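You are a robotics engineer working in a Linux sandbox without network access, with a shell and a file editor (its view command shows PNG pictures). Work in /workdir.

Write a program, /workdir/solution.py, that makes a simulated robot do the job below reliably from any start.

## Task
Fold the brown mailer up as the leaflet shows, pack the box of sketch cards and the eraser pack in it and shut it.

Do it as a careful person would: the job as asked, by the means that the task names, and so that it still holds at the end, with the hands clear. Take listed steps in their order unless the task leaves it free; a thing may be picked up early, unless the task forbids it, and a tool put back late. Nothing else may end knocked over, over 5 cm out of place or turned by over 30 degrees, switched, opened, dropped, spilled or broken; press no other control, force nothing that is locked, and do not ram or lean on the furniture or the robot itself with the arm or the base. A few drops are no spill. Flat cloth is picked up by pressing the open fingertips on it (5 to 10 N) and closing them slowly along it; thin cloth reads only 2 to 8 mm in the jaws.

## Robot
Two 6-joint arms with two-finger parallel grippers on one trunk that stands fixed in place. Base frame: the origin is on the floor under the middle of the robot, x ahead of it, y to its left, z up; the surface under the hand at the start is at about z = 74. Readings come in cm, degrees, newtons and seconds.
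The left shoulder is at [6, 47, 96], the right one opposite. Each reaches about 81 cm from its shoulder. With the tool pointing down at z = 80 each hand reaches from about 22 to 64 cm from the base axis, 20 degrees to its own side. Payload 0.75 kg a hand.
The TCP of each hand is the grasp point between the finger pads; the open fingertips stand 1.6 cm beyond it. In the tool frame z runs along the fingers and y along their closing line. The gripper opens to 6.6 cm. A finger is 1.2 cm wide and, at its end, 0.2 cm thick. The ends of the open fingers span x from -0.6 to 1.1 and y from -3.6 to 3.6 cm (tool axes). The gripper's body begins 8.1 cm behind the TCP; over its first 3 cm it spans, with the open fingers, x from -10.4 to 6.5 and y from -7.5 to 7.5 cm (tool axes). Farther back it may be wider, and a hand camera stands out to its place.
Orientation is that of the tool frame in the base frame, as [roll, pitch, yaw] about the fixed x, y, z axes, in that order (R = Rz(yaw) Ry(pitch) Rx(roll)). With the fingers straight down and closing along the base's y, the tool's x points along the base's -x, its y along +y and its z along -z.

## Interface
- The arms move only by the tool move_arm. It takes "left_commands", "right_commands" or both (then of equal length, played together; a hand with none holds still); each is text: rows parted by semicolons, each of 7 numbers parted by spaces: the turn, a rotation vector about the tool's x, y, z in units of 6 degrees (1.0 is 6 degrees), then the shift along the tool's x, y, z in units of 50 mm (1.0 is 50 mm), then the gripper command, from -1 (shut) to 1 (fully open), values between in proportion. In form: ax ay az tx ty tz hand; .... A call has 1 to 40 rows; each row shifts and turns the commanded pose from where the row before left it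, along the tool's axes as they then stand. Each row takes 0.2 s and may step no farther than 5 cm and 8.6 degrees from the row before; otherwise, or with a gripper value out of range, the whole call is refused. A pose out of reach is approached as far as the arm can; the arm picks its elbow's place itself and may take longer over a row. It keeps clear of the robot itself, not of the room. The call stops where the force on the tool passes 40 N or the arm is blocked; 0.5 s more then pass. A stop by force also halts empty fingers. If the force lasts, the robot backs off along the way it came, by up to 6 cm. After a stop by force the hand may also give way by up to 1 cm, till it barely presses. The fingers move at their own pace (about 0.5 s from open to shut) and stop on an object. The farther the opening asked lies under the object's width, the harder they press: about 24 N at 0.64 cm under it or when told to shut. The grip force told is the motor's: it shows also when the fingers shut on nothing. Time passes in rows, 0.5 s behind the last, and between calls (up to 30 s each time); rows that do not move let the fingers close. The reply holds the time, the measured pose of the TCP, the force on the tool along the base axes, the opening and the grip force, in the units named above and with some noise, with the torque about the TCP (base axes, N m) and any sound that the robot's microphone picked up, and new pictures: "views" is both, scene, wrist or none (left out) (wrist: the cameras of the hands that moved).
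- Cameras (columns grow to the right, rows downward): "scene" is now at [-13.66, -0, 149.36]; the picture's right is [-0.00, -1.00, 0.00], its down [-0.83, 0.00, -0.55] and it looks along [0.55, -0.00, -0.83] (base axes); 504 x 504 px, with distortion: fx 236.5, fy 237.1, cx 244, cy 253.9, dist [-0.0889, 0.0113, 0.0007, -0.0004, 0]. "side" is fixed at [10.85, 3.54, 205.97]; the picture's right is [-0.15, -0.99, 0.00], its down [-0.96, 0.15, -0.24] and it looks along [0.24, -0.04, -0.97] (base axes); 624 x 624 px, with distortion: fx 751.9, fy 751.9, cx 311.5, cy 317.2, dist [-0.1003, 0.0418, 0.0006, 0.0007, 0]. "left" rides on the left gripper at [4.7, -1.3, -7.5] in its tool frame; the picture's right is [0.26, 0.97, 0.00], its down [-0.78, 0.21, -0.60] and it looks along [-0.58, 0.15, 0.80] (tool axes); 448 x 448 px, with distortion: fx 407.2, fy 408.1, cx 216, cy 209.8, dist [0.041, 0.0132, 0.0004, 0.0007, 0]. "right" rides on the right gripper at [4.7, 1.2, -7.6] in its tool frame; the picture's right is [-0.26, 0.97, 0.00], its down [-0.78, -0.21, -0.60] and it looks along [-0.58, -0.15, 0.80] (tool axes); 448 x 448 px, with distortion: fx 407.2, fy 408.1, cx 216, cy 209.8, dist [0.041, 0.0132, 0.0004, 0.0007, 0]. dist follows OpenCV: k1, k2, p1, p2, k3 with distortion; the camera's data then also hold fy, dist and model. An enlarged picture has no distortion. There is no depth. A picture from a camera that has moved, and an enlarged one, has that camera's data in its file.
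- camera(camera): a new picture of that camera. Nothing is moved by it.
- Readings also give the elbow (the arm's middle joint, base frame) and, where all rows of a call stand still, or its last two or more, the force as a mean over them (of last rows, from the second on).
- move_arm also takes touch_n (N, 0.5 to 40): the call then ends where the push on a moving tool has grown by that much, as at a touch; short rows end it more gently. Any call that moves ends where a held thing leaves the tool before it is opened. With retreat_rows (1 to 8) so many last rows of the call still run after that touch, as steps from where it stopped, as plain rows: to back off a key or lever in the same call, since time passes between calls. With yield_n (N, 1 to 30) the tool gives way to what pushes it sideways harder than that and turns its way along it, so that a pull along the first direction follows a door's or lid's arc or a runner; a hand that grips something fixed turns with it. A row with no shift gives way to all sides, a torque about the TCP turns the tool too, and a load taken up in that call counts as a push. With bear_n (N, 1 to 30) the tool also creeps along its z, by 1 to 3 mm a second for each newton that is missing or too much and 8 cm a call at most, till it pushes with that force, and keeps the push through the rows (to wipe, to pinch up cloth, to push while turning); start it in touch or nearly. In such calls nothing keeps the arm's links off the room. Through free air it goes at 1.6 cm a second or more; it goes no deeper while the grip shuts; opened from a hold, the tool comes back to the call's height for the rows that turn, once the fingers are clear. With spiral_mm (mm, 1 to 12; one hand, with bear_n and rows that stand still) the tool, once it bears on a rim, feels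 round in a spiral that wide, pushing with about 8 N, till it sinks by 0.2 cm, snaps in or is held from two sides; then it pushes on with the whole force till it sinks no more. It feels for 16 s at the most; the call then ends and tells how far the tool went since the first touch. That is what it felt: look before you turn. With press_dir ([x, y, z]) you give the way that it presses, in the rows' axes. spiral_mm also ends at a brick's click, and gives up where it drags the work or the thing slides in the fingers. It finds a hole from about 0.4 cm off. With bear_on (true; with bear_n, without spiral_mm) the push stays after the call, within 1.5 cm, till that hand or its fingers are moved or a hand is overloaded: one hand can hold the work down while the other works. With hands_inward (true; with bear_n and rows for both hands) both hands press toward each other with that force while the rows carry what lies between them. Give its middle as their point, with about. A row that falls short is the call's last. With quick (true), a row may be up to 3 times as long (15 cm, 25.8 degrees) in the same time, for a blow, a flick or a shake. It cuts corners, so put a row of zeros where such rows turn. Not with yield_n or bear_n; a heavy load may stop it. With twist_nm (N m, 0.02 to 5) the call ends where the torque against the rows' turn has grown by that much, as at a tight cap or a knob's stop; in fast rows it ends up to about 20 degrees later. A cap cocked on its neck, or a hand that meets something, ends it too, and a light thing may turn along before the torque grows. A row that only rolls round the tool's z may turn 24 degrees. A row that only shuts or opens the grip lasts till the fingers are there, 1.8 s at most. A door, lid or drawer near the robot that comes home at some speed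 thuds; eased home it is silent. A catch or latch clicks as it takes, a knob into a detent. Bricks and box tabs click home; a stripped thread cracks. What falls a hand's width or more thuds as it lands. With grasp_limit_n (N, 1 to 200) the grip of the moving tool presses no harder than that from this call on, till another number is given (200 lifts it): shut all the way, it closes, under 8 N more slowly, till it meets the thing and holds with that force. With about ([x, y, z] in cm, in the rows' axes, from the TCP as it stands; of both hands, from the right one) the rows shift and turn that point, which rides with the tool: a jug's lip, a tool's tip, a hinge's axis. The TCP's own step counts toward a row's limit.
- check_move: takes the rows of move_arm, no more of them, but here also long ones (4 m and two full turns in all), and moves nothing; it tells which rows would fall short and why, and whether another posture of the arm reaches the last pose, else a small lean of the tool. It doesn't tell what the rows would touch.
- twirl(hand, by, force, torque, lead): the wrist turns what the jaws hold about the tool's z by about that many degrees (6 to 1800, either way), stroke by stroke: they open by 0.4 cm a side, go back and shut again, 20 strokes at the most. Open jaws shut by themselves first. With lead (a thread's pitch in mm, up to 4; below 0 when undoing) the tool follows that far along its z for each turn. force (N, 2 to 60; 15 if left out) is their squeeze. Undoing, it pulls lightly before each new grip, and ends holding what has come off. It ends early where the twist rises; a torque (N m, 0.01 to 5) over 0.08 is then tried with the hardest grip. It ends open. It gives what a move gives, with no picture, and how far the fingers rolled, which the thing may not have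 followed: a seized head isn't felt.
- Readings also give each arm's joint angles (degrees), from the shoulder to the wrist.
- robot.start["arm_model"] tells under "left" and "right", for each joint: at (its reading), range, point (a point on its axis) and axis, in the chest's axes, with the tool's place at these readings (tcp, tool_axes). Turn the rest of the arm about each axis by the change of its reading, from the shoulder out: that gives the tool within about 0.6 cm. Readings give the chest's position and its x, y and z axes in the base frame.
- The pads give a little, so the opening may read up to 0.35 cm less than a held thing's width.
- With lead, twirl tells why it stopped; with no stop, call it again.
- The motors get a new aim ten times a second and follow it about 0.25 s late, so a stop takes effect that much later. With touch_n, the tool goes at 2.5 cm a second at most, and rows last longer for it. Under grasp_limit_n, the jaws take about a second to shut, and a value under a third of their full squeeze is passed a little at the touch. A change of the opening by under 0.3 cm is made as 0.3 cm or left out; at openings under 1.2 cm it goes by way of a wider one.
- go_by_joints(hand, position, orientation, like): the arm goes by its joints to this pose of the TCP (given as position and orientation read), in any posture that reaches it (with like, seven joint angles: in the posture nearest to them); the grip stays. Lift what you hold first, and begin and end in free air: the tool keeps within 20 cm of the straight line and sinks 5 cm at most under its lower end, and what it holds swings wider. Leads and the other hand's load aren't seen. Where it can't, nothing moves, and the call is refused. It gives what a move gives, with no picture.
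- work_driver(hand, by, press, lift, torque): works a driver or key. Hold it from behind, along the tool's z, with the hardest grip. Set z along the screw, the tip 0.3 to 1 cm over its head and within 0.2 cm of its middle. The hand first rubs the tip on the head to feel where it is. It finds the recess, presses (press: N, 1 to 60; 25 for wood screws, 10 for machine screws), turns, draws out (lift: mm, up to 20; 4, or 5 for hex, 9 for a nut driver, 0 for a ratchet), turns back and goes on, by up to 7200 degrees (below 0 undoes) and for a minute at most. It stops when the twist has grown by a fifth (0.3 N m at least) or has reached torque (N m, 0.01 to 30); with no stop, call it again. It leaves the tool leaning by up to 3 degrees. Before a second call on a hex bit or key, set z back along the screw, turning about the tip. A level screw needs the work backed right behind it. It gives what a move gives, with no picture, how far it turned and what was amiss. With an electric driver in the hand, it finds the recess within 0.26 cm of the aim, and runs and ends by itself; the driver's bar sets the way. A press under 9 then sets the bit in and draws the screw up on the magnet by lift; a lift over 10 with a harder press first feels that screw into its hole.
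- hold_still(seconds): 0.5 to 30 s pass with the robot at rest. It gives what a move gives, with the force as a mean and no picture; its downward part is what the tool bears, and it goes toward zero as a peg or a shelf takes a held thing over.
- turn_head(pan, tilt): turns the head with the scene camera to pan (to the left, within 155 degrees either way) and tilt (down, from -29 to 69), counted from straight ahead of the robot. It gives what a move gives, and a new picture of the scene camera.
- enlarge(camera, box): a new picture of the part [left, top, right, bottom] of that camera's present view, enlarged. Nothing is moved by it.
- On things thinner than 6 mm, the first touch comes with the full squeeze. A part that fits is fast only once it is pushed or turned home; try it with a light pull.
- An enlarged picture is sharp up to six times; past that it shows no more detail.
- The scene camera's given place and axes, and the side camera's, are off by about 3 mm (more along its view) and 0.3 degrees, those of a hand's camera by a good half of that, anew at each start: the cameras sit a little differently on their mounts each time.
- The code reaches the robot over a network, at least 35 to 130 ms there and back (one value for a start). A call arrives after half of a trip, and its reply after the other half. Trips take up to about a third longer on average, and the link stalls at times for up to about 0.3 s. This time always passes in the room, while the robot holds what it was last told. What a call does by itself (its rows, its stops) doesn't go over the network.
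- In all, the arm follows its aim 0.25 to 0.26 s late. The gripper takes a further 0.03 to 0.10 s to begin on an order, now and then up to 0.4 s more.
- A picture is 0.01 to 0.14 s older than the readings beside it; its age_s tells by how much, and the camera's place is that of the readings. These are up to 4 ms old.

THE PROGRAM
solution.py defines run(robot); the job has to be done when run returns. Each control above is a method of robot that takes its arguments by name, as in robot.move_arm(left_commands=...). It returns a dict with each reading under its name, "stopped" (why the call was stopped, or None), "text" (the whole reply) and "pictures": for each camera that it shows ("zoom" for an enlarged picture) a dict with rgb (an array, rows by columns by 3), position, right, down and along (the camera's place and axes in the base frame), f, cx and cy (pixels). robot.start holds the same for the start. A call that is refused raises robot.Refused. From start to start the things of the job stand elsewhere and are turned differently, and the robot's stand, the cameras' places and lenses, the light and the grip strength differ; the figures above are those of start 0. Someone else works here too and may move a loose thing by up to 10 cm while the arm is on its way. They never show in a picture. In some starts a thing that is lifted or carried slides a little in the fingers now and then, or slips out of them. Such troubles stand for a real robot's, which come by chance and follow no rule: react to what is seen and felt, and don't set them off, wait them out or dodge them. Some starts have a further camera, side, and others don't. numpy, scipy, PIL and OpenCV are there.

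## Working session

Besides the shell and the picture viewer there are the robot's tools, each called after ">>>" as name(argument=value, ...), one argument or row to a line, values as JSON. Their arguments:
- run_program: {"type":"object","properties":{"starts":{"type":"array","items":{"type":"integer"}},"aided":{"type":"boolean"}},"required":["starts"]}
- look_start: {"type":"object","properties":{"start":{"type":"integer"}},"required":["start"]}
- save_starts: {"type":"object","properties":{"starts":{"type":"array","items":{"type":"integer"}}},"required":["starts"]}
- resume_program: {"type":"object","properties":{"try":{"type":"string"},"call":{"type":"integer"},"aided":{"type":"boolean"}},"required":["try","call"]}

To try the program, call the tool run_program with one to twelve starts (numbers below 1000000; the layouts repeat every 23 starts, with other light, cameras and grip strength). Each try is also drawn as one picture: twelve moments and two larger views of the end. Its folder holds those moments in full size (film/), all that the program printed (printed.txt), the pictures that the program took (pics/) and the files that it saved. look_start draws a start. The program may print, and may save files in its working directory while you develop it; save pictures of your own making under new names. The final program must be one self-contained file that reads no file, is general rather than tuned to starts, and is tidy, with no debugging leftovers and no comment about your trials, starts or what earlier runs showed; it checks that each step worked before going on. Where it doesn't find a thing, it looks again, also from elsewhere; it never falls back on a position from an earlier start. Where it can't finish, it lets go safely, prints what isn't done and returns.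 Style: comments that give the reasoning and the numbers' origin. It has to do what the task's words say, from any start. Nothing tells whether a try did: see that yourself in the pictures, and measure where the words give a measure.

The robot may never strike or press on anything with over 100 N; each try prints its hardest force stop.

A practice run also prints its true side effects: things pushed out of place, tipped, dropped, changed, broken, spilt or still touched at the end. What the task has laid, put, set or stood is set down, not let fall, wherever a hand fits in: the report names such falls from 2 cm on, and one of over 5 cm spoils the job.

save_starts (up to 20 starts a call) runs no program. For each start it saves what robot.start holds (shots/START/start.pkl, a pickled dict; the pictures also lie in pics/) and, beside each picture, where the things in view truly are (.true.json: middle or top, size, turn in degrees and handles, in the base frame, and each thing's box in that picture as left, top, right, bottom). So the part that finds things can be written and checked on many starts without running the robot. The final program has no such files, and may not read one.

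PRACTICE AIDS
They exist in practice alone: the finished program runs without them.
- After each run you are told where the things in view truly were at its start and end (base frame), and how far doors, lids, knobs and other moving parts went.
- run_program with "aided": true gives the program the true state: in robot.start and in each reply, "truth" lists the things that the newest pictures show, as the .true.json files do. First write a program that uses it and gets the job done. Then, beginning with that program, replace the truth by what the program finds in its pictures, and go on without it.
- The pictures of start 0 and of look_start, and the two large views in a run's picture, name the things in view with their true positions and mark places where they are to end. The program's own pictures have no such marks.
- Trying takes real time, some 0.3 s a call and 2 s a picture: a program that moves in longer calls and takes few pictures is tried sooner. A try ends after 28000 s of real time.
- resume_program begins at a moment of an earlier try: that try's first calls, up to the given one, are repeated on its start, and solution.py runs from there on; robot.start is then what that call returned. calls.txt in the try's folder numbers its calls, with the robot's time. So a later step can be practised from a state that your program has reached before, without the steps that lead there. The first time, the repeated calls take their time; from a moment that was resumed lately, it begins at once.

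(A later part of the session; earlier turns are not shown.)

```bash
cd /workdir; cat src/e_setup.py src/f_sight.py
```

```text
# ---------------------------------------------------------------------------
# Getting about, and calibrating on the flat blank
# ---------------------------------------------------------------------------

HEAD = 0                # stands for the scene camera, as a side does for a hand's camera
ENOUGH_EDGE = 80        # points on the blank's edge that make a view worth using: some 28 cm of it


class Setup:
    """What is known of the robot and the mailer, and the motions that all steps share."""

    def __init__(self, robot):
        self.robot = robot
        self.arms = Arms(robot)
        self.M = None                   # the mailer's pose
        self.angles = {name: 0.0 for name in PANELS if name != "floor"}     # its creases' angles
        self.latched = set()            # the sides whose walls were felt to be home
        self.head_fix = np.eye(4)       # the scene camera's true pose in the frame of its given one
        self.palettes = {}              # by camera

    def place(self, side, u, v, w, R):
        """A hand pose in the mailer's frame; v counts toward the given side."""
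        return self.M @ pose([u, side * v, w], R)

    def along(self, side, u, v, w):
        """A vector in the mailer's frame; v counts toward the given side."""
        return self.M[:3, :3] @ [u, side * v, w]

    def parked(self, side):
        """Here a hand hides nothing of the work from the scene camera."""
        return pose([32, side * 27, 104], aim(side, 10, 0, -60))

    def park(self, *sides):
        self.arms.move({s: self.arms[s].swing(self.parked(s)) for s in sides or SIDES})

    def leave(self, ways, **options):
        """Go by some waypoints to the parking places, without turning the hands further."""
        self.arms.move({s: way + [pose(self.parked(s)[:3, 3], way[-1][:3, :3])] for s, way in ways.items()}, **options)

    def come(self, ways, opening):
        """Turn each hand at its parking place, then go through its waypoints, which lie in free air."""
        turns = {s: self.arms[s].swing(pose(self.parked(s)[:3, 3], ways[s][0][:3, :3])) for s in ways}
        count = max(map(len, turns.values()))
        self.arms.move({s: turns[s] + turns[s][-1:] * (count - len(turns[s])) + ways[s] for s in ways},
                       grip={s: opening for s in ways}, free=True)
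        self.expect_at(*ways)
        self.expect_unmoved()

    def expect_at(self, *sides, within=1.0):
        """In free air a hand ends within 4 mm of its goal; one that is much farther off has met something."""
        for s in sides:
            if norm(self.arms[s].lag) > within:
                raise Trouble("the %s hand did not get where it was meant to" % NAME[s])

    def pinch(self, *sides):
        """Shut the fingers on a panel."""
        self.arms.move({}, grip={s: 0 for s in sides}, rest=2)
        self.expect_card(*sides)

    def expect_card(self, *sides):
        """The board reads a little thinner than it is, or thicker while it lies askew; empty fingers read 0."""
        if not all(0.1 < self.arms[s].width < 1.0 for s in sides):
            raise Trouble("a hand has no hold of the board")

    def hold(self, side, T, opening=0.0, force=14):
        """Hold the mailer down with the fingertips at T; the friction of 14 N outweighs what folding takes."""
        self.come({side: [shifted(T, 9 * Z), shifted(T, 1.2 * Z)]}, opening)
        self.arms.move({side: [T, T]}, push={side: [0 * Z, -force * Z]}, speed=0.6)
        self.expect_at(side)

    def hold_rim(self, side, u, v):
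        """Hold the box down on a side wall; the fingers come in from outside, past the wing."""
        T = self.place(side, u, v, RIM_TOP, aim(side, 20, -3, 90))
        self.come({side: [shifted(T, self.along(side, 0, 4, 6)), shifted(T, self.along(side, 0, 1, 1))]}, 0)
        self.arms.move({side: [shifted(T, 0.6 * Z), T, T]}, push={side: [0 * Z, 0 * Z, -15 * Z]}, speed=0.5)
        self.expect_at(side)

    def unhold(self, side):
        T = self.arms[side].goal
        self.leave({side: [T, shifted(T, 1.2 * Z), shifted(T, 8 * Z - 3 * T[:3, 2])]}, push={side: 0 * Z})

    def withdraw(self):
        """After a mishap: stop pushing, let go, back out and park; a hand that holds the mailer down goes last."""
        if self.arms.carrying:
            with contextlib.suppress(Trouble):
                self.lower_load()
        for s in sorted(SIDES, key=lambda s: norm(self.arms[s].push)):
            hand = self.arms[s]
            if norm(hand.now[:3, 3] - self.parked(s)[:3, 3]) < 3:
                continue
            T, loose = hand.now, min(OPEN, hand.width + 1)
            out = T @ pose(-6 * Z)
            up = shifted(out, max(0, TABLE + 20 - out[2, 3]) * Z)       # over the open lid
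            for way, grip in (([T, T], [hand.opening, loose]), (out, loose), (up, loose)):
                with contextlib.suppress(Trouble):
                    self.arms.move({s: way}, grip={s: grip}, push={s: 0 * Z}, speed=1.2, grasp_limit_n=200)
            with contextlib.suppress(Trouble):
                self.leave({s: [hand.goal]})
        self.park()
        self.arms.settle()

    def lower_load(self):
        """Lower a carried thing till it rests on something, unless it has left the fingers."""
        hand, self.arms.carrying = self.arms[self.arms.carrying], None
        while hand.width > 3 and hand.lag[2] > -0.5 and hand.goal[2, 3] > TABLE + 0.7:
            self.arms.move({hand.side: shifted(hand.goal, -0.6 * Z)}, rest=1)

    def zoom(self, points, margin):
        """An enlarged scene picture of some points, with a margin in cm round them."""
        px = self.head.project(np.reshape(points, (-1, 3)))
        low, high = px.min(0), px.max(0)
        half = (high - low).max() / 2 + margin * self.head.f[0] / 92        # the work is some 92 cm from the camera
        half = np.clip(half, self.head.size / 12, self.head.size / 2)       # more than six times shows no more
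        x, y = np.clip((low + high) / 2, half, self.head.size - half)
        box = [int(round(n)) for n in (x - half, y - half, x + half, y + half)]
        view = View(self.robot.enlarge(camera="scene", box=box)["pictures"]["zoom"])
        view.pose = view.given @ self.head_fix
        return view

    def overview(self):
        """A picture of all the table that the hands can reach."""
        return self.zoom([47, 0, TABLE], 56)

    def hand_view(self, side, reply=None):
        """The picture of a hand's camera from a reply, or a new one, with the camera's true pose."""
        hand = self.arms[side]
        reply = reply or self.robot.camera(camera=hand.name)
        view = View(reply["pictures"][hand.name])
        view.q, view.on_hand = hand.q_read, inv(hand.reading) @ view.given
        view.pose = hand.now @ view.on_hand @ hand.mount
        return view

    def find_blank(self):
        """Clear the view and seek the flat blank's outline; where it is not seen, turn the head and look wider."""
        self.arms.move({s: shifted(self.arms[s].now, max(0, TABLE + 26 - self.arms[s].now[2, 3]) * Z) for s in SIDES},
                       grip={s: OPEN for s in SIDES})
        self.park()
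        for tilt, margin in ((54, 42), (62, 56), (44, 56)):
            self.head = View(self.robot.turn_head(pan=0, tilt=tilt)["pictures"]["scene"])
            view = self.zoom([42, 0, TABLE], margin)
            card = from_above(view, Palette(view).card(view))
            self.M, score = seek(card, [outline for _, outline in OUTLINES], range(-90, 91, 3))
            if score > 0.6:
                return
        raise Trouble("the flat mailer was not found")

    def measure_blank(self):
        """Refine the flat blank's pose in a scene picture; returns the view and the edges found in it."""
        view = self.zoom(apply(self.M, [7, 0, 0]), 25)
        P, px, n = blank_edges(view, self.M, slide=15)
        if len(P) > ENOUGH_EDGE:
            fit = least_squares(lambda x: ((view.project(apply(moved(self.M, x), P)) - px) * n).sum(1), np.zeros(3),
                                loss="cauchy")
            self.M = moved(self.M, fit.x)
        return view, (P, px, n)

    def hand_shots(self, side):
        """Views of the blank, with its edges in them, from six postures that differ as much as the work's will."""
        shots = []
        for u, v, height, out, back, spin in (
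                (2, 9, 21, 8, -5, 25), (4, 6, 15, 32, -12, -25), (1, 5, 22, 5, 0, -55),
                (0, 6, 12, 15, -22, -95), (-2, 8, 17, 20, 8, -140), (2, 9, 14, 5, 20, -100)):
            R = aim(side, out, back, spin)
            look = R @ [-0.58, 0, 0.8]          # the camera's axis; it sits 4.7 beside and 9.1 behind the fingertips
            target = self.M[:3, 3] + [u, side * v, 0]
            target[1] = side * max(side * target[1], 3)
            tip = target + look * (height + 8) / look[2] - R @ [4.7, 0, -9.1]
            tip[:2] = np.clip(tip[0], 26, 44), side * np.clip(side * tip[1], 0, 20)     # short of the easel
            view = self.hand_view(side, self.arms.move({side: pose(tip, R)}, free=True, views="wrist"))
            edges = blank_edges(view, self.M, slide=70)         # a hand may truly stand 10 degrees off its reading
            if len(edges[0]) > ENOUGH_EDGE:
                shots.append((view, edges))
        self.park(side)
        return shots

    def calibrate(self):
        """Find the arms' joint offsets and the cameras' true poses from their views of the flat blank.

        The readings alone put the fingertips up to 2 cm off; after this, hands and cameras agree to about 2 mm.
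        """
        for _ in range(3):
            self.find_blank()
            self.measure_blank()
            before, shots = self.M, {s: self.hand_shots(s) for s in SIDES}
            view, edges = self.measure_blank()
            shots[HEAD] = [(view, edges)]
            unmoved = len(edges[0]) > ENOUGH_EDGE and norm(self.M - before) < 0.2
            if unmoved and min(len(shots[s]) for s in SIDES) >= 3:
                break
        else:
            raise Trouble("the cameras got no steady view of the flat mailer")
        # The unknowns: the blank's pose, the scene camera's, and for each arm six offsets and its camera's pose.
        part = {HEAD: slice(3, 9), LEFT: slice(9, 21), RIGHT: slice(21, 33)}
        # How far off each unknown is likely to be: the cameras as specified, the wrist's joints by some degrees.
        spread = np.r_[.3, .3, .6, .3, .3, .3, np.tile([1, .3, .3, 3, 3, 3, .15, .15, .4, .2, .2, .2], 2)]

        def misses(x):
            out = [x[3:] / spread]
            for s, views in shots.items():
                y = x[part[s]]
                for view, (P, px, n) in views:
                    camera = view.given if s == HEAD else self.arms[s].forward(view.q + y[:6]) @ view.on_hand
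                    seen = view.pixels(apply(inv(camera @ nudge(y[-6:])) @ moved(self.M, x), P[::2]))
                    out.append(0.3 * ((seen - px[::2]) * n[::2]).sum(1))        # neighbours share their errors
            return np.concatenate(out)

        x = least_squares(misses, least_squares(misses, np.zeros(33), max_nfev=12).x, loss="soft_l1", max_nfev=12).x
        self.M, self.head_fix = moved(self.M, x), nudge(x[part[HEAD]])
        for s in SIDES:
            self.arms[s].offsets, self.arms[s].mount = x[part[s]][:6], nudge(x[part[s]][6:])
        self.palettes = {s: Palette(max(views, key=lambda shot: len(shot[1][0]))[0]) for s, views in shots.items()}


# ---------------------------------------------------------------------------
# Looking at the room, the mailer and the things to be packed
# ---------------------------------------------------------------------------

class Item:
    """A thing to be packed.

    side is the hand that takes it. tint and brightness, against the table's, tell it from the grey
    robot and the dark blue cup. waits is where it is set aside (x, y, yaw), clear of the hands' ways
    and handy for packing; goes is its place in the tray (u, v).
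    """

    def __init__(self, name, size, side, tint, brightness, waits, goes):
        self.name, self.size, self.side = name, np.array(size), side
        self.tint, self.brightness = tint, brightness
        self.waits, self.goes = waits, goes
        self.pose, self.on_edge = None, False
        self.missed_at = None           # where a hand's camera last failed to see it

    def colour(self, view, palette):
        """1 where the view has the thing's tint, -1 where not."""
        return palette.tinted(view, self.tint, 0.62 * norm(self.tint))

    def shape(self, on_edge):
        return self.size[[0, 2, 1]] if on_edge else self.size


def make_items():
    """They lie side by side in the tray, a finger's room apart, leaving 2.5 cm for each wing and 2 for the flap."""
    return (Item("the box of sketch cards", (9.2, 5.6, 1.8), RIGHT, GREY, 1.05, (50, -38, -25), (1.0, -2.4)),
            Item("the eraser pack", (5.6, 4.0, 1.8), LEFT, BLUE, 0.68, (27.5, 33, 80), (0.35, 3.4)))


# The creases that are fitted together; each group's first one carries the others.
GROUPS = ([[name] + [(name + " ear", s) for s in SIDES] for name in ("back", "front")]
          + [[("outer", s), ("inner", s)] for s in SIDES] + [["lid", "tuck"] + [("wing", s) for s in SIDES]])


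class Sight(Setup):
    """Keeps the model true to the pictures."""

    def survey(self):
        """Measure where the table begins, and where the easel to the left and the leaflet behind the work stand."""
        view, palette = self.overview(), self.palettes[HEAD]
        blank = cv2.dilate(view.covered(outlines_of(frames_of(self.M, {}))).astype(np.uint8), np.ones((5, 5))) > 0
        wood = (palette.card(view) > 0) & ~blank
        # The easel and the leaflet's drawings are brown too, and are not to be taken for the mailer later.
        self.backdrop = view, cv2.dilate(wood.astype(np.uint8), np.ones((4, 4)))

        def least(values, where, out_of_the_way):
            return float(values[where].min()) if where.any() else out_of_the_way

        easel = cv2.morphologyEx(from_above(view, wood), cv2.MORPH_OPEN, np.ones((5, 5))) > 0.5
        easel &= (GRID_X > 30) & (GRID_X < 57) & (GRID_Y > 15)
        self.easel_y = least(GRID_Y, easel, 70.0)
        self.easel_x = least(GRID_X, easel & (GRID_Y < self.easel_y + 8), 85.0)
        white = from_above(view, (palette.tinted(view, GREY) > 0) & (view.bright > 1.2 * palette.bright))
        white = (white * (GRID_Y < self.easel_y)).sum(1) * GRID > 20        # wider than the things to be packed
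        self.leaflet_x = least(GRID_X[:, 0], white & (GRID_X[:, 0] > 55), 85.0)
        green = from_above(view, (palette.tinted(view) > 0) & (view.bright > 0.6 * palette.bright))
        self.table_x = least(GRID_X[:, 0], (green * (GRID_Y > 15)).sum(1) * GRID > 12, 0.0)

    def room(self, P):
        """How far the nearest of some points keeps from the easel, the things beside it and the leaflet.

        Each is taken as a box of its size, counted from the easel's near right corner.
        """
        x, y, z = (P - [self.easel_x, self.easel_y, TABLE]).T
        return min(np.maximum.reduce([-x, x - 13, -y, z - 4.5]).min(),          # the easel's foot
                   np.maximum.reduce([7.5 - x, x - 12, -y, z - 16.5]).min(),    # its board
                   np.maximum.reduce([-13 - x, 9 - y, z - 6.5]).min(),          # the cup before it
                   np.maximum(22 - y, z - 7).min(),                             # what lies farther left
                   (self.leaflet_x + 0.3 * z - P[:, 0]).min())                  # the leaflet leans back

    def card_evidence(self, M, angles, margin=3.5):
        view, palette = self.zoom(np.vstack(outlines_of(frames_of(M, angles))), margin), self.palettes[HEAD]
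        return Evidence(view, palette.card(view), palette.clear(view) & ~view.borrowed(*self.backdrop), M[:3, 3])

    def misfit(self, evidence, M, angles):
        """The area of card that shows beside the model, and of table that shows within it, by over 4 mm."""
        view, palette = evidence.view, self.palettes[HEAD]
        covered = view.covered(outlines_of(frames_of(M, angles))).astype(np.uint8)
        slack = np.ones((2 * round(0.4 * evidence.scale) + 1,) * 2)
        wrong = (cv2.dilate(covered, slack) == 0) & (palette.card(view) > 0) \
            | (cv2.erode(covered, slack) > 0) & (palette.tinted(view) > 0)
        return (wrong & evidence.known).sum() / evidence.scale ** 2

    def stand_aside(self, by):
        """Move the hands outward (or inward) from their parking places, as they may hide something."""
        self.park()
        self.arms.move({s: shifted(self.parked(s), [2, s * by, 5]) for s in SIDES})

    def look(self, creases=()):
        """Measure the mailer's pose and angles anew.

        Where the model does not fit to within half an ear's area, look wider, doubt all creases,
        and at last look with the hands elsewhere.
        """
        M, angles = self.M, self.angles
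        for aside in (0, 10):
            if aside:
                self.stand_aside(aside)
            for margin, groups in ((3.5, [creases]), (3.5, [creases]), (16, GROUPS), (3.5, GROUPS)):
                evidence, before = self.card_evidence(M, angles, margin), M
                for group in groups:
                    M, angles = fit_mailer(evidence, M, angles, group)
                if margin < 5 and norm(M[:3, 3] - before[:3, 3]) < 2.5 and self.misfit(evidence, M, angles) < 15:
                    self.M, self.angles = M, angles
                    return
        raise Trouble("the mailer is not in a shape that is recognised")

    def expect_unmoved(self):
        """Someone may have moved the mailer while the hands were on their way, unless one of them holds it down."""
        if not any(hand.push.any() for hand in self.arms.hands.values()):
            M, gain = fit_pose(self.card_evidence(self.M, self.angles), self.M, self.angles)
            if gain > 10 and (norm(M[:3, 3] - self.M[:3, 3]) > 0.7 or abs(yaw_of(inv(self.M) @ M)) > 3.5):
                raise Trouble("the mailer has been moved")

    def in_tray(self, A):
        u, v, _ = (inv(self.M) @ A)[:3, 3]
        return self.angles["front"] > 60 and abs(u) < HALF_U and abs(v) < HALF_V

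    def search_views(self, side):
        """Ever other views of the table, with their cameras: the head's, then a hand's, which sees behind the lid."""
        yield HEAD, self.overview()
        for aside in (10, -9):
            self.stand_aside(aside)
            yield HEAD, self.overview()
        for s in (side, -side):
            for x, y, spin in ((32, 27, 0), (42, 24, -60)):
                way = self.arms[s].swing(pose([x, s * y, TABLE + 30], aim(s, 5, 0, spin)))
                yield s, self.hand_view(s, self.arms.move({s: way}, free=True, views="wrist"))
            self.park()

    def find(self, item):
        """Note where a thing lies: roughly by its colour in a map of the table, then finely by its edges."""
        for tries, (camera, view) in enumerate(self.search_views(item.side)):
            palette = self.palettes[camera]
            seen = (item.colour(view, palette) > 0) & (view.bright > item.brightness * palette.bright)
            seen = from_above(view, seen, TABLE + item.size[2])
            seen *= (GRID_X > PLATE_X + 3) & (GRID_X < self.leaflet_x - 1.5)
            seen *= (GRID_Y < self.easel_y - 1) | (GRID_X < self.easel_x)
            A, score = seek(seen, [(CORNERS * item.size)[FACES[-1], :2]], range(0, 180, 15))
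            # In full view a thing scores 0.6 to 0.9. The tray's walls may hide half of it; a hand can make way.
            if score > (0.25 if tries or self.in_tray(A) else 0.55):
                break
        else:
            raise Trouble("%s was not found" % item.name)
        if camera == HEAD:
            view = self.zoom(A[:3, 3], 12)
        known = palette.clear(view)
        if self.in_tray(A):
            A = shifted(A, CARD * Z)
            known &= ~view.covered([outlines_of(frames_of(self.M, self.angles))[NAMES.index("front")]])
        evidence = Evidence(view, item.colour(view, palette), known, A[:3, 3])
        fits = [(*fit_box(evidence, moved(A, [0, 0, yaw]), item.shape(on_edge)), on_edge)
                for on_edge in (False, True) for yaw in (0, 60, 120)]
        item.pose, _, item.on_edge = max(fits, key=lambda fit: fit[1] - 4 * fit[2])     # in doubt, it lies flat
        if tries:
            self.park()

    def close_look(self, item):
        """A thing's pose as the hand above it sees it: the open fingers clear the box of cards by only 5 mm."""
        view, palette = self.hand_view(item.side), self.palettes[item.side]
        evidence = Evidence(view, item.colour(view, palette), palette.clear(view), item.pose[:3, 3])
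        A, score = fit_box(evidence, item.pose, item.shape(item.on_edge))
        if score > 0.4 * item.shape(item.on_edge)[:2].prod() and norm(A[:3, 3] - item.pose[:3, 3]) < 2 \
                and abs(yaw_of(inv(item.pose) @ A)) < 15:
            return A
        if item.missed_at is not None and norm(item.missed_at - item.pose[:3, 3]) < 0.7:
            return item.pose            # the scene camera has found it there again: a wall hides it from the hand
        item.missed_at = item.pose[:3, 3]
        raise Trouble("%s is not where it was seen" % item.name)
```

```bash
cd /workdir; cat src/g_fold.py
```

```text
# ---------------------------------------------------------------------------
# Folding the tray. A crease springs back to about 0.6 of the angle at which it
# was held for 12 s, so whatever is to stay upright is first bent far beyond.
# Poses are worked out for the left side and mirrored for the right.
# ---------------------------------------------------------------------------

SET_TIME = 14           # seconds for which a crease is held
END = {"front": -1, "back": 1}      # the sign of u at each of these walls


def blend(x, table):
    """Interpolate the rows of a table by its first column."""
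    table = np.array(table, float)
    return [np.interp(x, table[:, 0], column) for column in table[:, 1:].T]


def steps(a, b, size=10):
    """Angles from a to b, so close that the straight lines between them keep within 1 mm of a crease's arc."""
    return list(np.linspace(a, b, int(np.ceil(abs(b - a) / size)) + 1))


def edgewise(end, swivel):
    """A hand that pinches a flat panel from its left edge; the wrist swivels toward the given end."""
    return turn(Z, -end * swivel) @ np.array([[end, 0, 0], [0, 0, -1], [0, end, 0]])


class Fold(Sight):
    """The steps that make a tray of the blank. Each ends by noting the angles that it expects."""

    def locked(self, side):
        return side in self.latched and self.angles["outer", side] > 80

    def drag(self, goal):
        """Slide the mailer to the pose goal, with a hand pressed on each side of it."""
        def spot(s):
            if self.locked(s):
                return pose([-2.5, s * 9.0, RIM_TOP], aim(s, 24, -5, 90))
            if self.angles["outer", s] > 12:
                return pose([-1.7, s * 4.5, CARD], aim(s, 22, -8, 90))
            return pose([4 if self.angles["back"] < 10 else 0, s * 13, CARD], aim(s, 18, 0, 0))     # under its middle

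        track = [between(self.M, goal, f) for f in (0, 0.25, 0.5, 0.75, 1)]
        # Over the flat blank the hands need not turn with it.
        ways = {s: [M @ spot(s) if self.angles["front"] > 30 else pose((M @ spot(s))[:3, 3], spot(s)[:3, :3])
                    for M in track] for s in SIDES}
        above = {s: self.along(s, 0, 3 * self.locked(s), 8) for s in SIDES}
        self.come({s: [shifted(ways[s][0], above[s]), shifted(ways[s][0], above[s] / 8)] for s in SIDES}, 0)
        self.arms.move({s: ways[s][:1] * 2 for s in SIDES}, push={s: [0 * Z, -7 * Z] for s in SIDES}, speed=0.5)
        ends = {s: ways[s][-1][:3, 3] - self.arms[s].lag for s in SIDES}
        self.arms.move({s: ways[s][1:] for s in SIDES}, speed=0.8)
        for _ in range(2):          # friction holds the soft arms back
            miss = {s: np.clip(ends[s] - self.arms[s].now[:3, 3], -1.5, 1.5) * [1, 1, 0] for s in SIDES}
            if max(map(norm, miss.values())) > 0.3:
                self.arms.move({s: shifted(self.arms[s].goal, miss[s]) for s in SIDES}, speed=0.3)
        slack = {s: shifted(self.arms[s].goal, -self.arms[s].lag * [1, 1, 0]) for s in SIDES}
        self.leave({s: [T, T, shifted(T, above[s] / 8), shifted(T, above[s])] for s, T in slack.items()},
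                   push={s: [-7 * Z, 0 * Z] for s in SIDES})
        self.M = goal

    def pry_ear(self, side, name):
        """Raise a flat ear by the friction of a fingertip on its cut edge.

        Nothing gets under board that lies flat. Bent by 44 degrees, the ear's end stays about 1.4 cm up.
        """
        opening, force, top, outward = 4.2, 3.5, 44, self.along(side, 0, 1, 0)

        def at(angle, beyond=0.0):
            tip = apply(about([0, EAR_V, CARD / 2], turn(X, angle)), [END[name] * 8.0, 14.42 + beyond, 0.0])
            return finger(self.place(side, *tip, aim(side, 10 - 0.57 * angle, 0, 0)), opening, outward)

        self.hold(-side, self.place(-side, END[name] * 8.3, 6, CARD, aim(-side, 25, 0, -90)), 3.0)
        self.come({side: [shifted(at(0, 0.6), 8 * Z), shifted(at(0, 0.6), Z)]}, opening)
        self.arms.move({side: [at(0, 0.6), at(0, 0.6), at(0), at(0)]}, speed=0.3,
                       push={side: [0 * Z, -2 * Z, -2 * Z, -force * outward]})
        angles = steps(0, top, 4)
        self.arms.move({side: [at(a) for a in angles]}, speed=0.25,
                       push={side: [self.along(side, 0, -force * cos(a), -force * sin(a)) for a in angles]})
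        self.arms.move({side: [at(top), at(top, 1.0)]}, push={side: 0 * Z}, speed=0.5)
        self.leave({side: [shifted(at(top, 1.5), 6 * Z)]})
        self.unhold(-side)

    def raise_wall(self, side, name):
        """Get a finger under the ear that is pried up, pinch it, and swing the front or back wall up by it."""
        end, ear, first, peak = END[name], (name + " ear", LEFT), max(0, self.angles[name]), 135
        grasp = [3.7, 1.6]              # the fingertips' distance from the wall's crease and from the ear's

        def bend(wall):
            """The ear's angle that keeps the hand above the table."""
            return np.interp(wall, (30, 60, 90, 150), (29, 17, 2, -28))

        @noted(self, lambda wall: {name: wall, (ear[0], side): bend(wall)})
        def at(wall):
            F = panel_frames({name: wall, ear: bend(wall)})[ear]
            tip = [end * (HALF_U + grasp[0]), EAR_V + grasp[1], CARD / 2]
            return self.M @ mirrored(side, F @ pose(tip, edgewise(end, 36)))

        @noted(self, lambda wall, angle, *more: {name: max(wall, first), (ear[0], side): angle})
        def scoop(wall, angle, u, depth, opening, under=0.0):
            """The lower finger under the ear. It rises on its way in: pushed along the table, it would jam."""
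            tip = folded(ear, {name: max(wall, first), ear: angle}, end * u, EAR_V + depth, -CARD / 2 - under)
            tip[2] = max(tip[2], np.interp(depth, (4.6, 6.3), (0.6, 0.4)))
            return finger(pose(apply(self.M, tip * [1, side, 1]), at(taken)[:3, :3]), opening, -Z)

        def load(wall):
            """What the wall's crease resists with."""
            return 2.5 * self.along(side, -end * sin(wall), 0, cos(wall))

        taken = max(30, first)
        # The other hand holds the floor down, leaning away from the wall's swing, near the end of its reach.
        v, R = (0, aim(-side, 0, -30, 0)) if name == "back" else (1, aim(-side, 0, -17, 180))
        self.hold(-side, self.place(-side, -1, v + side * self.lane / 4, CARD, R), OPEN)
        start = scoop(0, 0, 8.4, 6.3, 3.5, 0.5)
        self.come({side: [shifted(start, 8 * Z), shifted(start, 0.8 * Z)]}, 3.5)
        self.arms.move({side: [start, scoop(0, 0, 8.4, 4.6, 3.5, 0.5), scoop(0, 20, 8.5, 4.3, 3.5, 0.3),
                               scoop(0, 36, 8.7, 4.0, 3.5, 0.1), scoop(0, 38, 9.6, 1.6, 3.5, 0.1),
                               scoop(4, 36, 9.6, 1.6, 2.2), scoop(16, 33, 9.6, 1.6, 1.5),
                               scoop(30, 30, 9.6, 1.6, 1.3), at(taken)]},
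                       grip={side: [3.5] * 5 + [2.2, 1.5, 1.3, 0]},
                       push={side: [0 * Z] * 5 + [load(0), load(taken)]}, speed=0.4, rest=2)
        self.expect_card(side)
        for a, b in ((taken, max(taken, 55)), (max(taken, 55), 90)):
            self.arms.move({side: [at(w) for w in steps(a, b)]}, push={side: [load(w) for w in steps(a, b)]}, speed=0.6)
            # The ear slips in the fingers while it lines up with them.
            u, v, w = apply(inv(self.M), self.arms[side].now[:3, 3]) * [end, side, 1] - [HALF_U, EAR_V, CARD / 2]
            grasp[:] = u * cos(b) + w * sin(b), v / cos(bend(b))
        self.expect_card(side)
        self.arms.move({side: at(90)}, push={side: -3 * Z})     # from here on this hand keeps the floor down itself
        self.unhold(-side)
        self.arms.move({side: [at(w) for w in steps(90, peak)]}, speed=0.6)
        self.robot.hold_still(seconds=5)
        self.arms.move({side: [at(w) for w in steps(peak, 75)]}, speed=0.6)
        self.arms.move({side: [at(75)] * 2}, push={side: 0 * Z}, grip={side: [0, 3.5]}, rest=1)
        self.leave({side: [at(75) @ pose(-8 * Z)]})
        self.angles[name], self.angles[ear[0], side] = 72, 0

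    def set_wall(self, name, goal):
        """Slide the mailer to goal by a raised wall's ears, then bend the wall so far over that it stays upright."""
        end, ear, first, peak = END[name], (name + " ear", LEFT), self.angles[name], 161
        bent, least = {s: self.angles[ear[0], s] for s in SIDES}, np.interp(first, (60, 90), (15, -10))

        def bend(side, wall):
            """The ears turn back as the wall goes down, which keeps the wrists above the table."""
            return np.interp(wall, (min(first, 95), 120, 160), (np.clip(bent[side], least, 15), -26, -44))

        @noted(self, lambda side, wall: {name: wall, **{(ear[0], s): bend(s, wall) for s in SIDES}})
        def at(side, wall):
            F = panel_frames({name: wall, ear: bend(side, wall)})[ear]
            return self.M @ mirrored(side, F @ pose([end * (HALF_U + 3.7), EAR_V + 1.3, CARD / 2], edgewise(end, 33)))

        def swing(a, b):
            self.arms.move({s: [at(s, w) for w in steps(a, b)] for s in SIDES}, speed=0.6,
                           push={s: [-np.interp(w, (85, 110, 150), (0, 3, 6)) * Z for w in steps(a, b)] for s in SIDES})

        self.come({s: [shifted(at(s, first) @ pose(-7 * Z), 5 * Z), at(s, first) @ pose(-6 * Z)] for s in SIDES}, 3.8)
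        self.arms.move({s: at(s, first) for s in SIDES}, speed=1.2)
        self.pinch(*SIDES)
        start, ways = self.M, []
        for f in shares(4):
            self.M = between(start, goal, f)
            ways.append({s: at(s, first) for s in SIDES})
        self.arms.move({s: [way[s] for way in ways] for s in SIDES}, speed=0.7)
        swing(first, peak)
        self.robot.hold_still(seconds=SET_TIME)
        swing(peak, 92)
        self.arms.move({}, grip={s: 3.5 for s in SIDES}, push={s: 0 * Z for s in SIDES}, rest=2)
        self.leave({s: [at(s, 92) @ pose(-7 * Z)] for s in SIDES})
        self.angles.update({name: 91, **{(ear[0], s): -15 for s in SIDES}})

    def hold_floor(self, side):
        """Hold the tray down from inside, leaning out of the other hand's way."""
        self.hold(side, self.place(side, -1.7, 3.2, CARD, aim(side, 22, -8, 90)))

    def fold_ear(self, side, name):
        """Sweep an ear round with one finger and pinch it flat against its wall; it springs back to a right angle."""
        end, ear, wall = END[name], (name + " ear", LEFT), self.angles[name]

        def gap(bend):
            """The opening that keeps the other finger just outside the wall."""
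            return np.interp(bend, (90, 120, 150), (4.4, 3.6, 2.3))

        @noted(self, lambda bend: {(ear[0], side): max(bend, 0)})
        def at(bend):
            height, radius, lean = blend(bend, ((60, 1.5, 4.0, 45), (140, 2.9, 2.8, 59 if name == "back" else 45)))
            tip = folded(ear, {name: wall, ear: bend}, end * (HALF_U + height), EAR_V + radius, -CARD)
            R = turn(Y, end * (90 - wall)) @ aim(LEFT, lean, 0, -90)
            return self.M @ mirrored(side, finger(pose(tip, R), gap(bend), -end * X))

        def sweep(a, b):
            bends = steps(a, b, 15)
            self.arms.move({side: [at(b) for b in bends]}, grip={side: [gap(b) for b in bends]}, speed=0.8)

        first = min(self.angles[ear[0], side], 60) - 25
        wide = shifted(at(first), self.along(side, 1.3 * end, 0, 0))        # well behind the ear's far end
        self.come({side: [shifted(wide @ pose(-6 * Z), 5 * Z), wide @ pose(-5 * Z)]}, gap(0))
        self.arms.move({side: wide}, speed=1)
        self.expect_at(side, within=1.2)
        sweep(first, 90)
        self.expect_at(side, within=1.8)
        sweep(90, 150)
        self.expect_at(side, within=1.5)
        self.arms.move({}, grip={side: 0}, rest=3)
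        sweep(150, 75)
        self.leave({side: [at(75) @ pose(-9 * Z)]})
        self.angles[ear[0], side] = 92

    def lift_side(self, side):
        """Bend a side wall up, so that it stays well clear of the table.

        The other hand tilts the blank by its front wall, to let a finger in under the edge.
        """
        other, opening, top = -side, 3.5, 85

        @noted(self, lambda angle, *more: {("outer", side): angle})
        def at(angle, beyond=0.0):
            radius, lean = blend(angle, ((0, 9.9, 42), (40, 8.8, 40), (85, 8.5, 25)))
            tip = [-3.2, HALF_V + (radius + beyond) * cos(angle), max(0.4, radius * sin(angle))]
            return finger(self.place(side, *tip, aim(side, lean, 0, 0)), opening, -Z)

        wall = self.place(other, -HALF_U - 2.7 * cos(self.angles["front"]), 2.5, 2.8, aim(other, 10, 0, 90))
        tilted = shifted(about(wall[:3, 3], turn(self.along(side, side, 0, 0), 3)) @ wall, 1.5 * Z)
        self.come({other: [shifted(wall, 8 * Z), shifted(wall, 3.5 * Z)],
                   side: [shifted(at(0, 2.6), 8 * Z), shifted(at(0, 2.6), 2 * Z)]}, opening)
        self.arms.move({other: wall, side: at(0, 2.6)}, speed=1)
        self.pinch(other)
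        self.arms.move({other: tilted}, speed=0.4)
        self.arms.move({side: at(0)}, speed=0.5)
        self.arms.move({side: [at(10), at(20)], other: wall}, push={other: [0 * Z, -6 * Z]}, speed=0.5)
        self.arms.move({side: [at(a) for a in steps(20, top)]}, speed=0.8)
        self.arms.move({side: [at(a) for a in steps(top, 30)] + [at(30) @ pose(-5 * Z)]}, speed=1.5)
        self.arms.move({}, grip={other: opening}, push={other: 0 * Z}, rest=1)
        self.leave({s: [shifted(self.arms[s].goal, 8 * Z)] for s in SIDES})
        self.angles["outer", side] = 37

    def roll_side(self, side):
        """Stand a side wall up, roll its inner half over the ears and pinch it till its tabs click in.

        The upper finger leads the inner wall round; from half way the lower one holds the outer wall upright.
        """
        def creases(wall, roll, side=LEFT):
            rim = np.interp(roll, (0, 20, 113, 180), (0, 11, 99, 95))       # the rim's crease gives first
            return {("outer", side): wall, ("rim", side): rim, ("inner", side): roll - rim}

        def touch(wall, roll):
            return folded(("inner", LEFT), creases(wall, roll), -2.4, 15.3 + 4.1, -CARD)

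        @noted(self, lambda wall, roll, *more: creases(wall, roll, side))
        def at(wall, roll, lean, twist, opening):
            T = pose(touch(wall, roll), aim(LEFT, lean, 0, twist - 180))
            return self.M @ mirrored(side, finger(T, opening, Z - Y))

        def rocked(lean):
            return self.place(side, -2.4, 8.97, 1.3, aim(side, lean, 0, 180))

        first = min(self.angles["outer", side], 60) - 12
        # Each waypoint: the wall's angle, the inner wall's roll, the hand's lean and twist, and the opening.
        way = [(a, *blend(a, ((first, 0, 50, 85, 1.3), (first + 20, 15, 48, 75, 1.3), (90, 20, 36, 40, 6.0))))
               for a in steps(first, 90)]
        for roll in steps(35, 165, 13):
            _, v, w = touch(90, roll)
            lean = np.clip(np.degrees(np.arctan2(w - 3.2, 9.5 - v)), 0, 30)
            twist = np.interp(lean, (15, 30), (0, 24))
            way.append((90, roll, lean, twist, 6.0 if roll < 75 else min(6.2, (9.5 - v) / cos(lean) / cos(twist))))
        start = at(*way[0])
        self.latched.discard(side)
        self.hold_floor(-side)
        self.come({side: [shifted(start, self.along(side, 0, 5, 8)), shifted(start, self.along(side, 0, 4, 0))]}, 1.3)
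        for part in (way[:-11], way[-11:-6], way[-6:-3], way[-3:]):
            # The lower finger has to rub down the outer wall, against about 7 N.
            self.arms.move({side: [at(*p) for p in part]}, grip={side: [p[-1] for p in part]}, speed=0.6,
                           push={side: [-np.interp(p[1], (90, 135), (0, 7)) * Z for p in part]})
            self.expect_at(side, within=3)
        self.arms.move({side: rocked(-3)}, grip={side: 2.0}, push={side: 0 * Z}, speed=0.4)
        # The tabs drag on the floor on their way to the slots: rocking the pinch with a light lift gets them on.
        for _ in range(3):
            self.arms.move({}, grip={side: 0}, rest=1)
            self.arms.move({side: rocked(5)}, push={side: 2 * Z}, speed=0.25, rest=2)
            if self.arms[side].width < 1.2:         # two walls with an ear between them
                self.latched.add(side)
                break
            self.arms.move({side: rocked(-3)}, grip={side: self.arms[side].width + 0.3}, push={side: 0 * Z}, speed=0.4)
        self.arms.move({side: rocked(-6)}, push={side: -6 * Z}, speed=0.25, rest=2)
        self.arms.move({side: rocked(0)}, grip={side: 1.6}, push={side: 0 * Z}, rest=2)
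        self.arms.move({}, grip={side: 3}, rest=1)
        self.leave({side: [rocked(0) @ pose(-10 * Z)]})
        self.unhold(-side)
        self.angles.update({("outer", side): 89.5, ("rim", side): 84, ("inner", side): 95})
```

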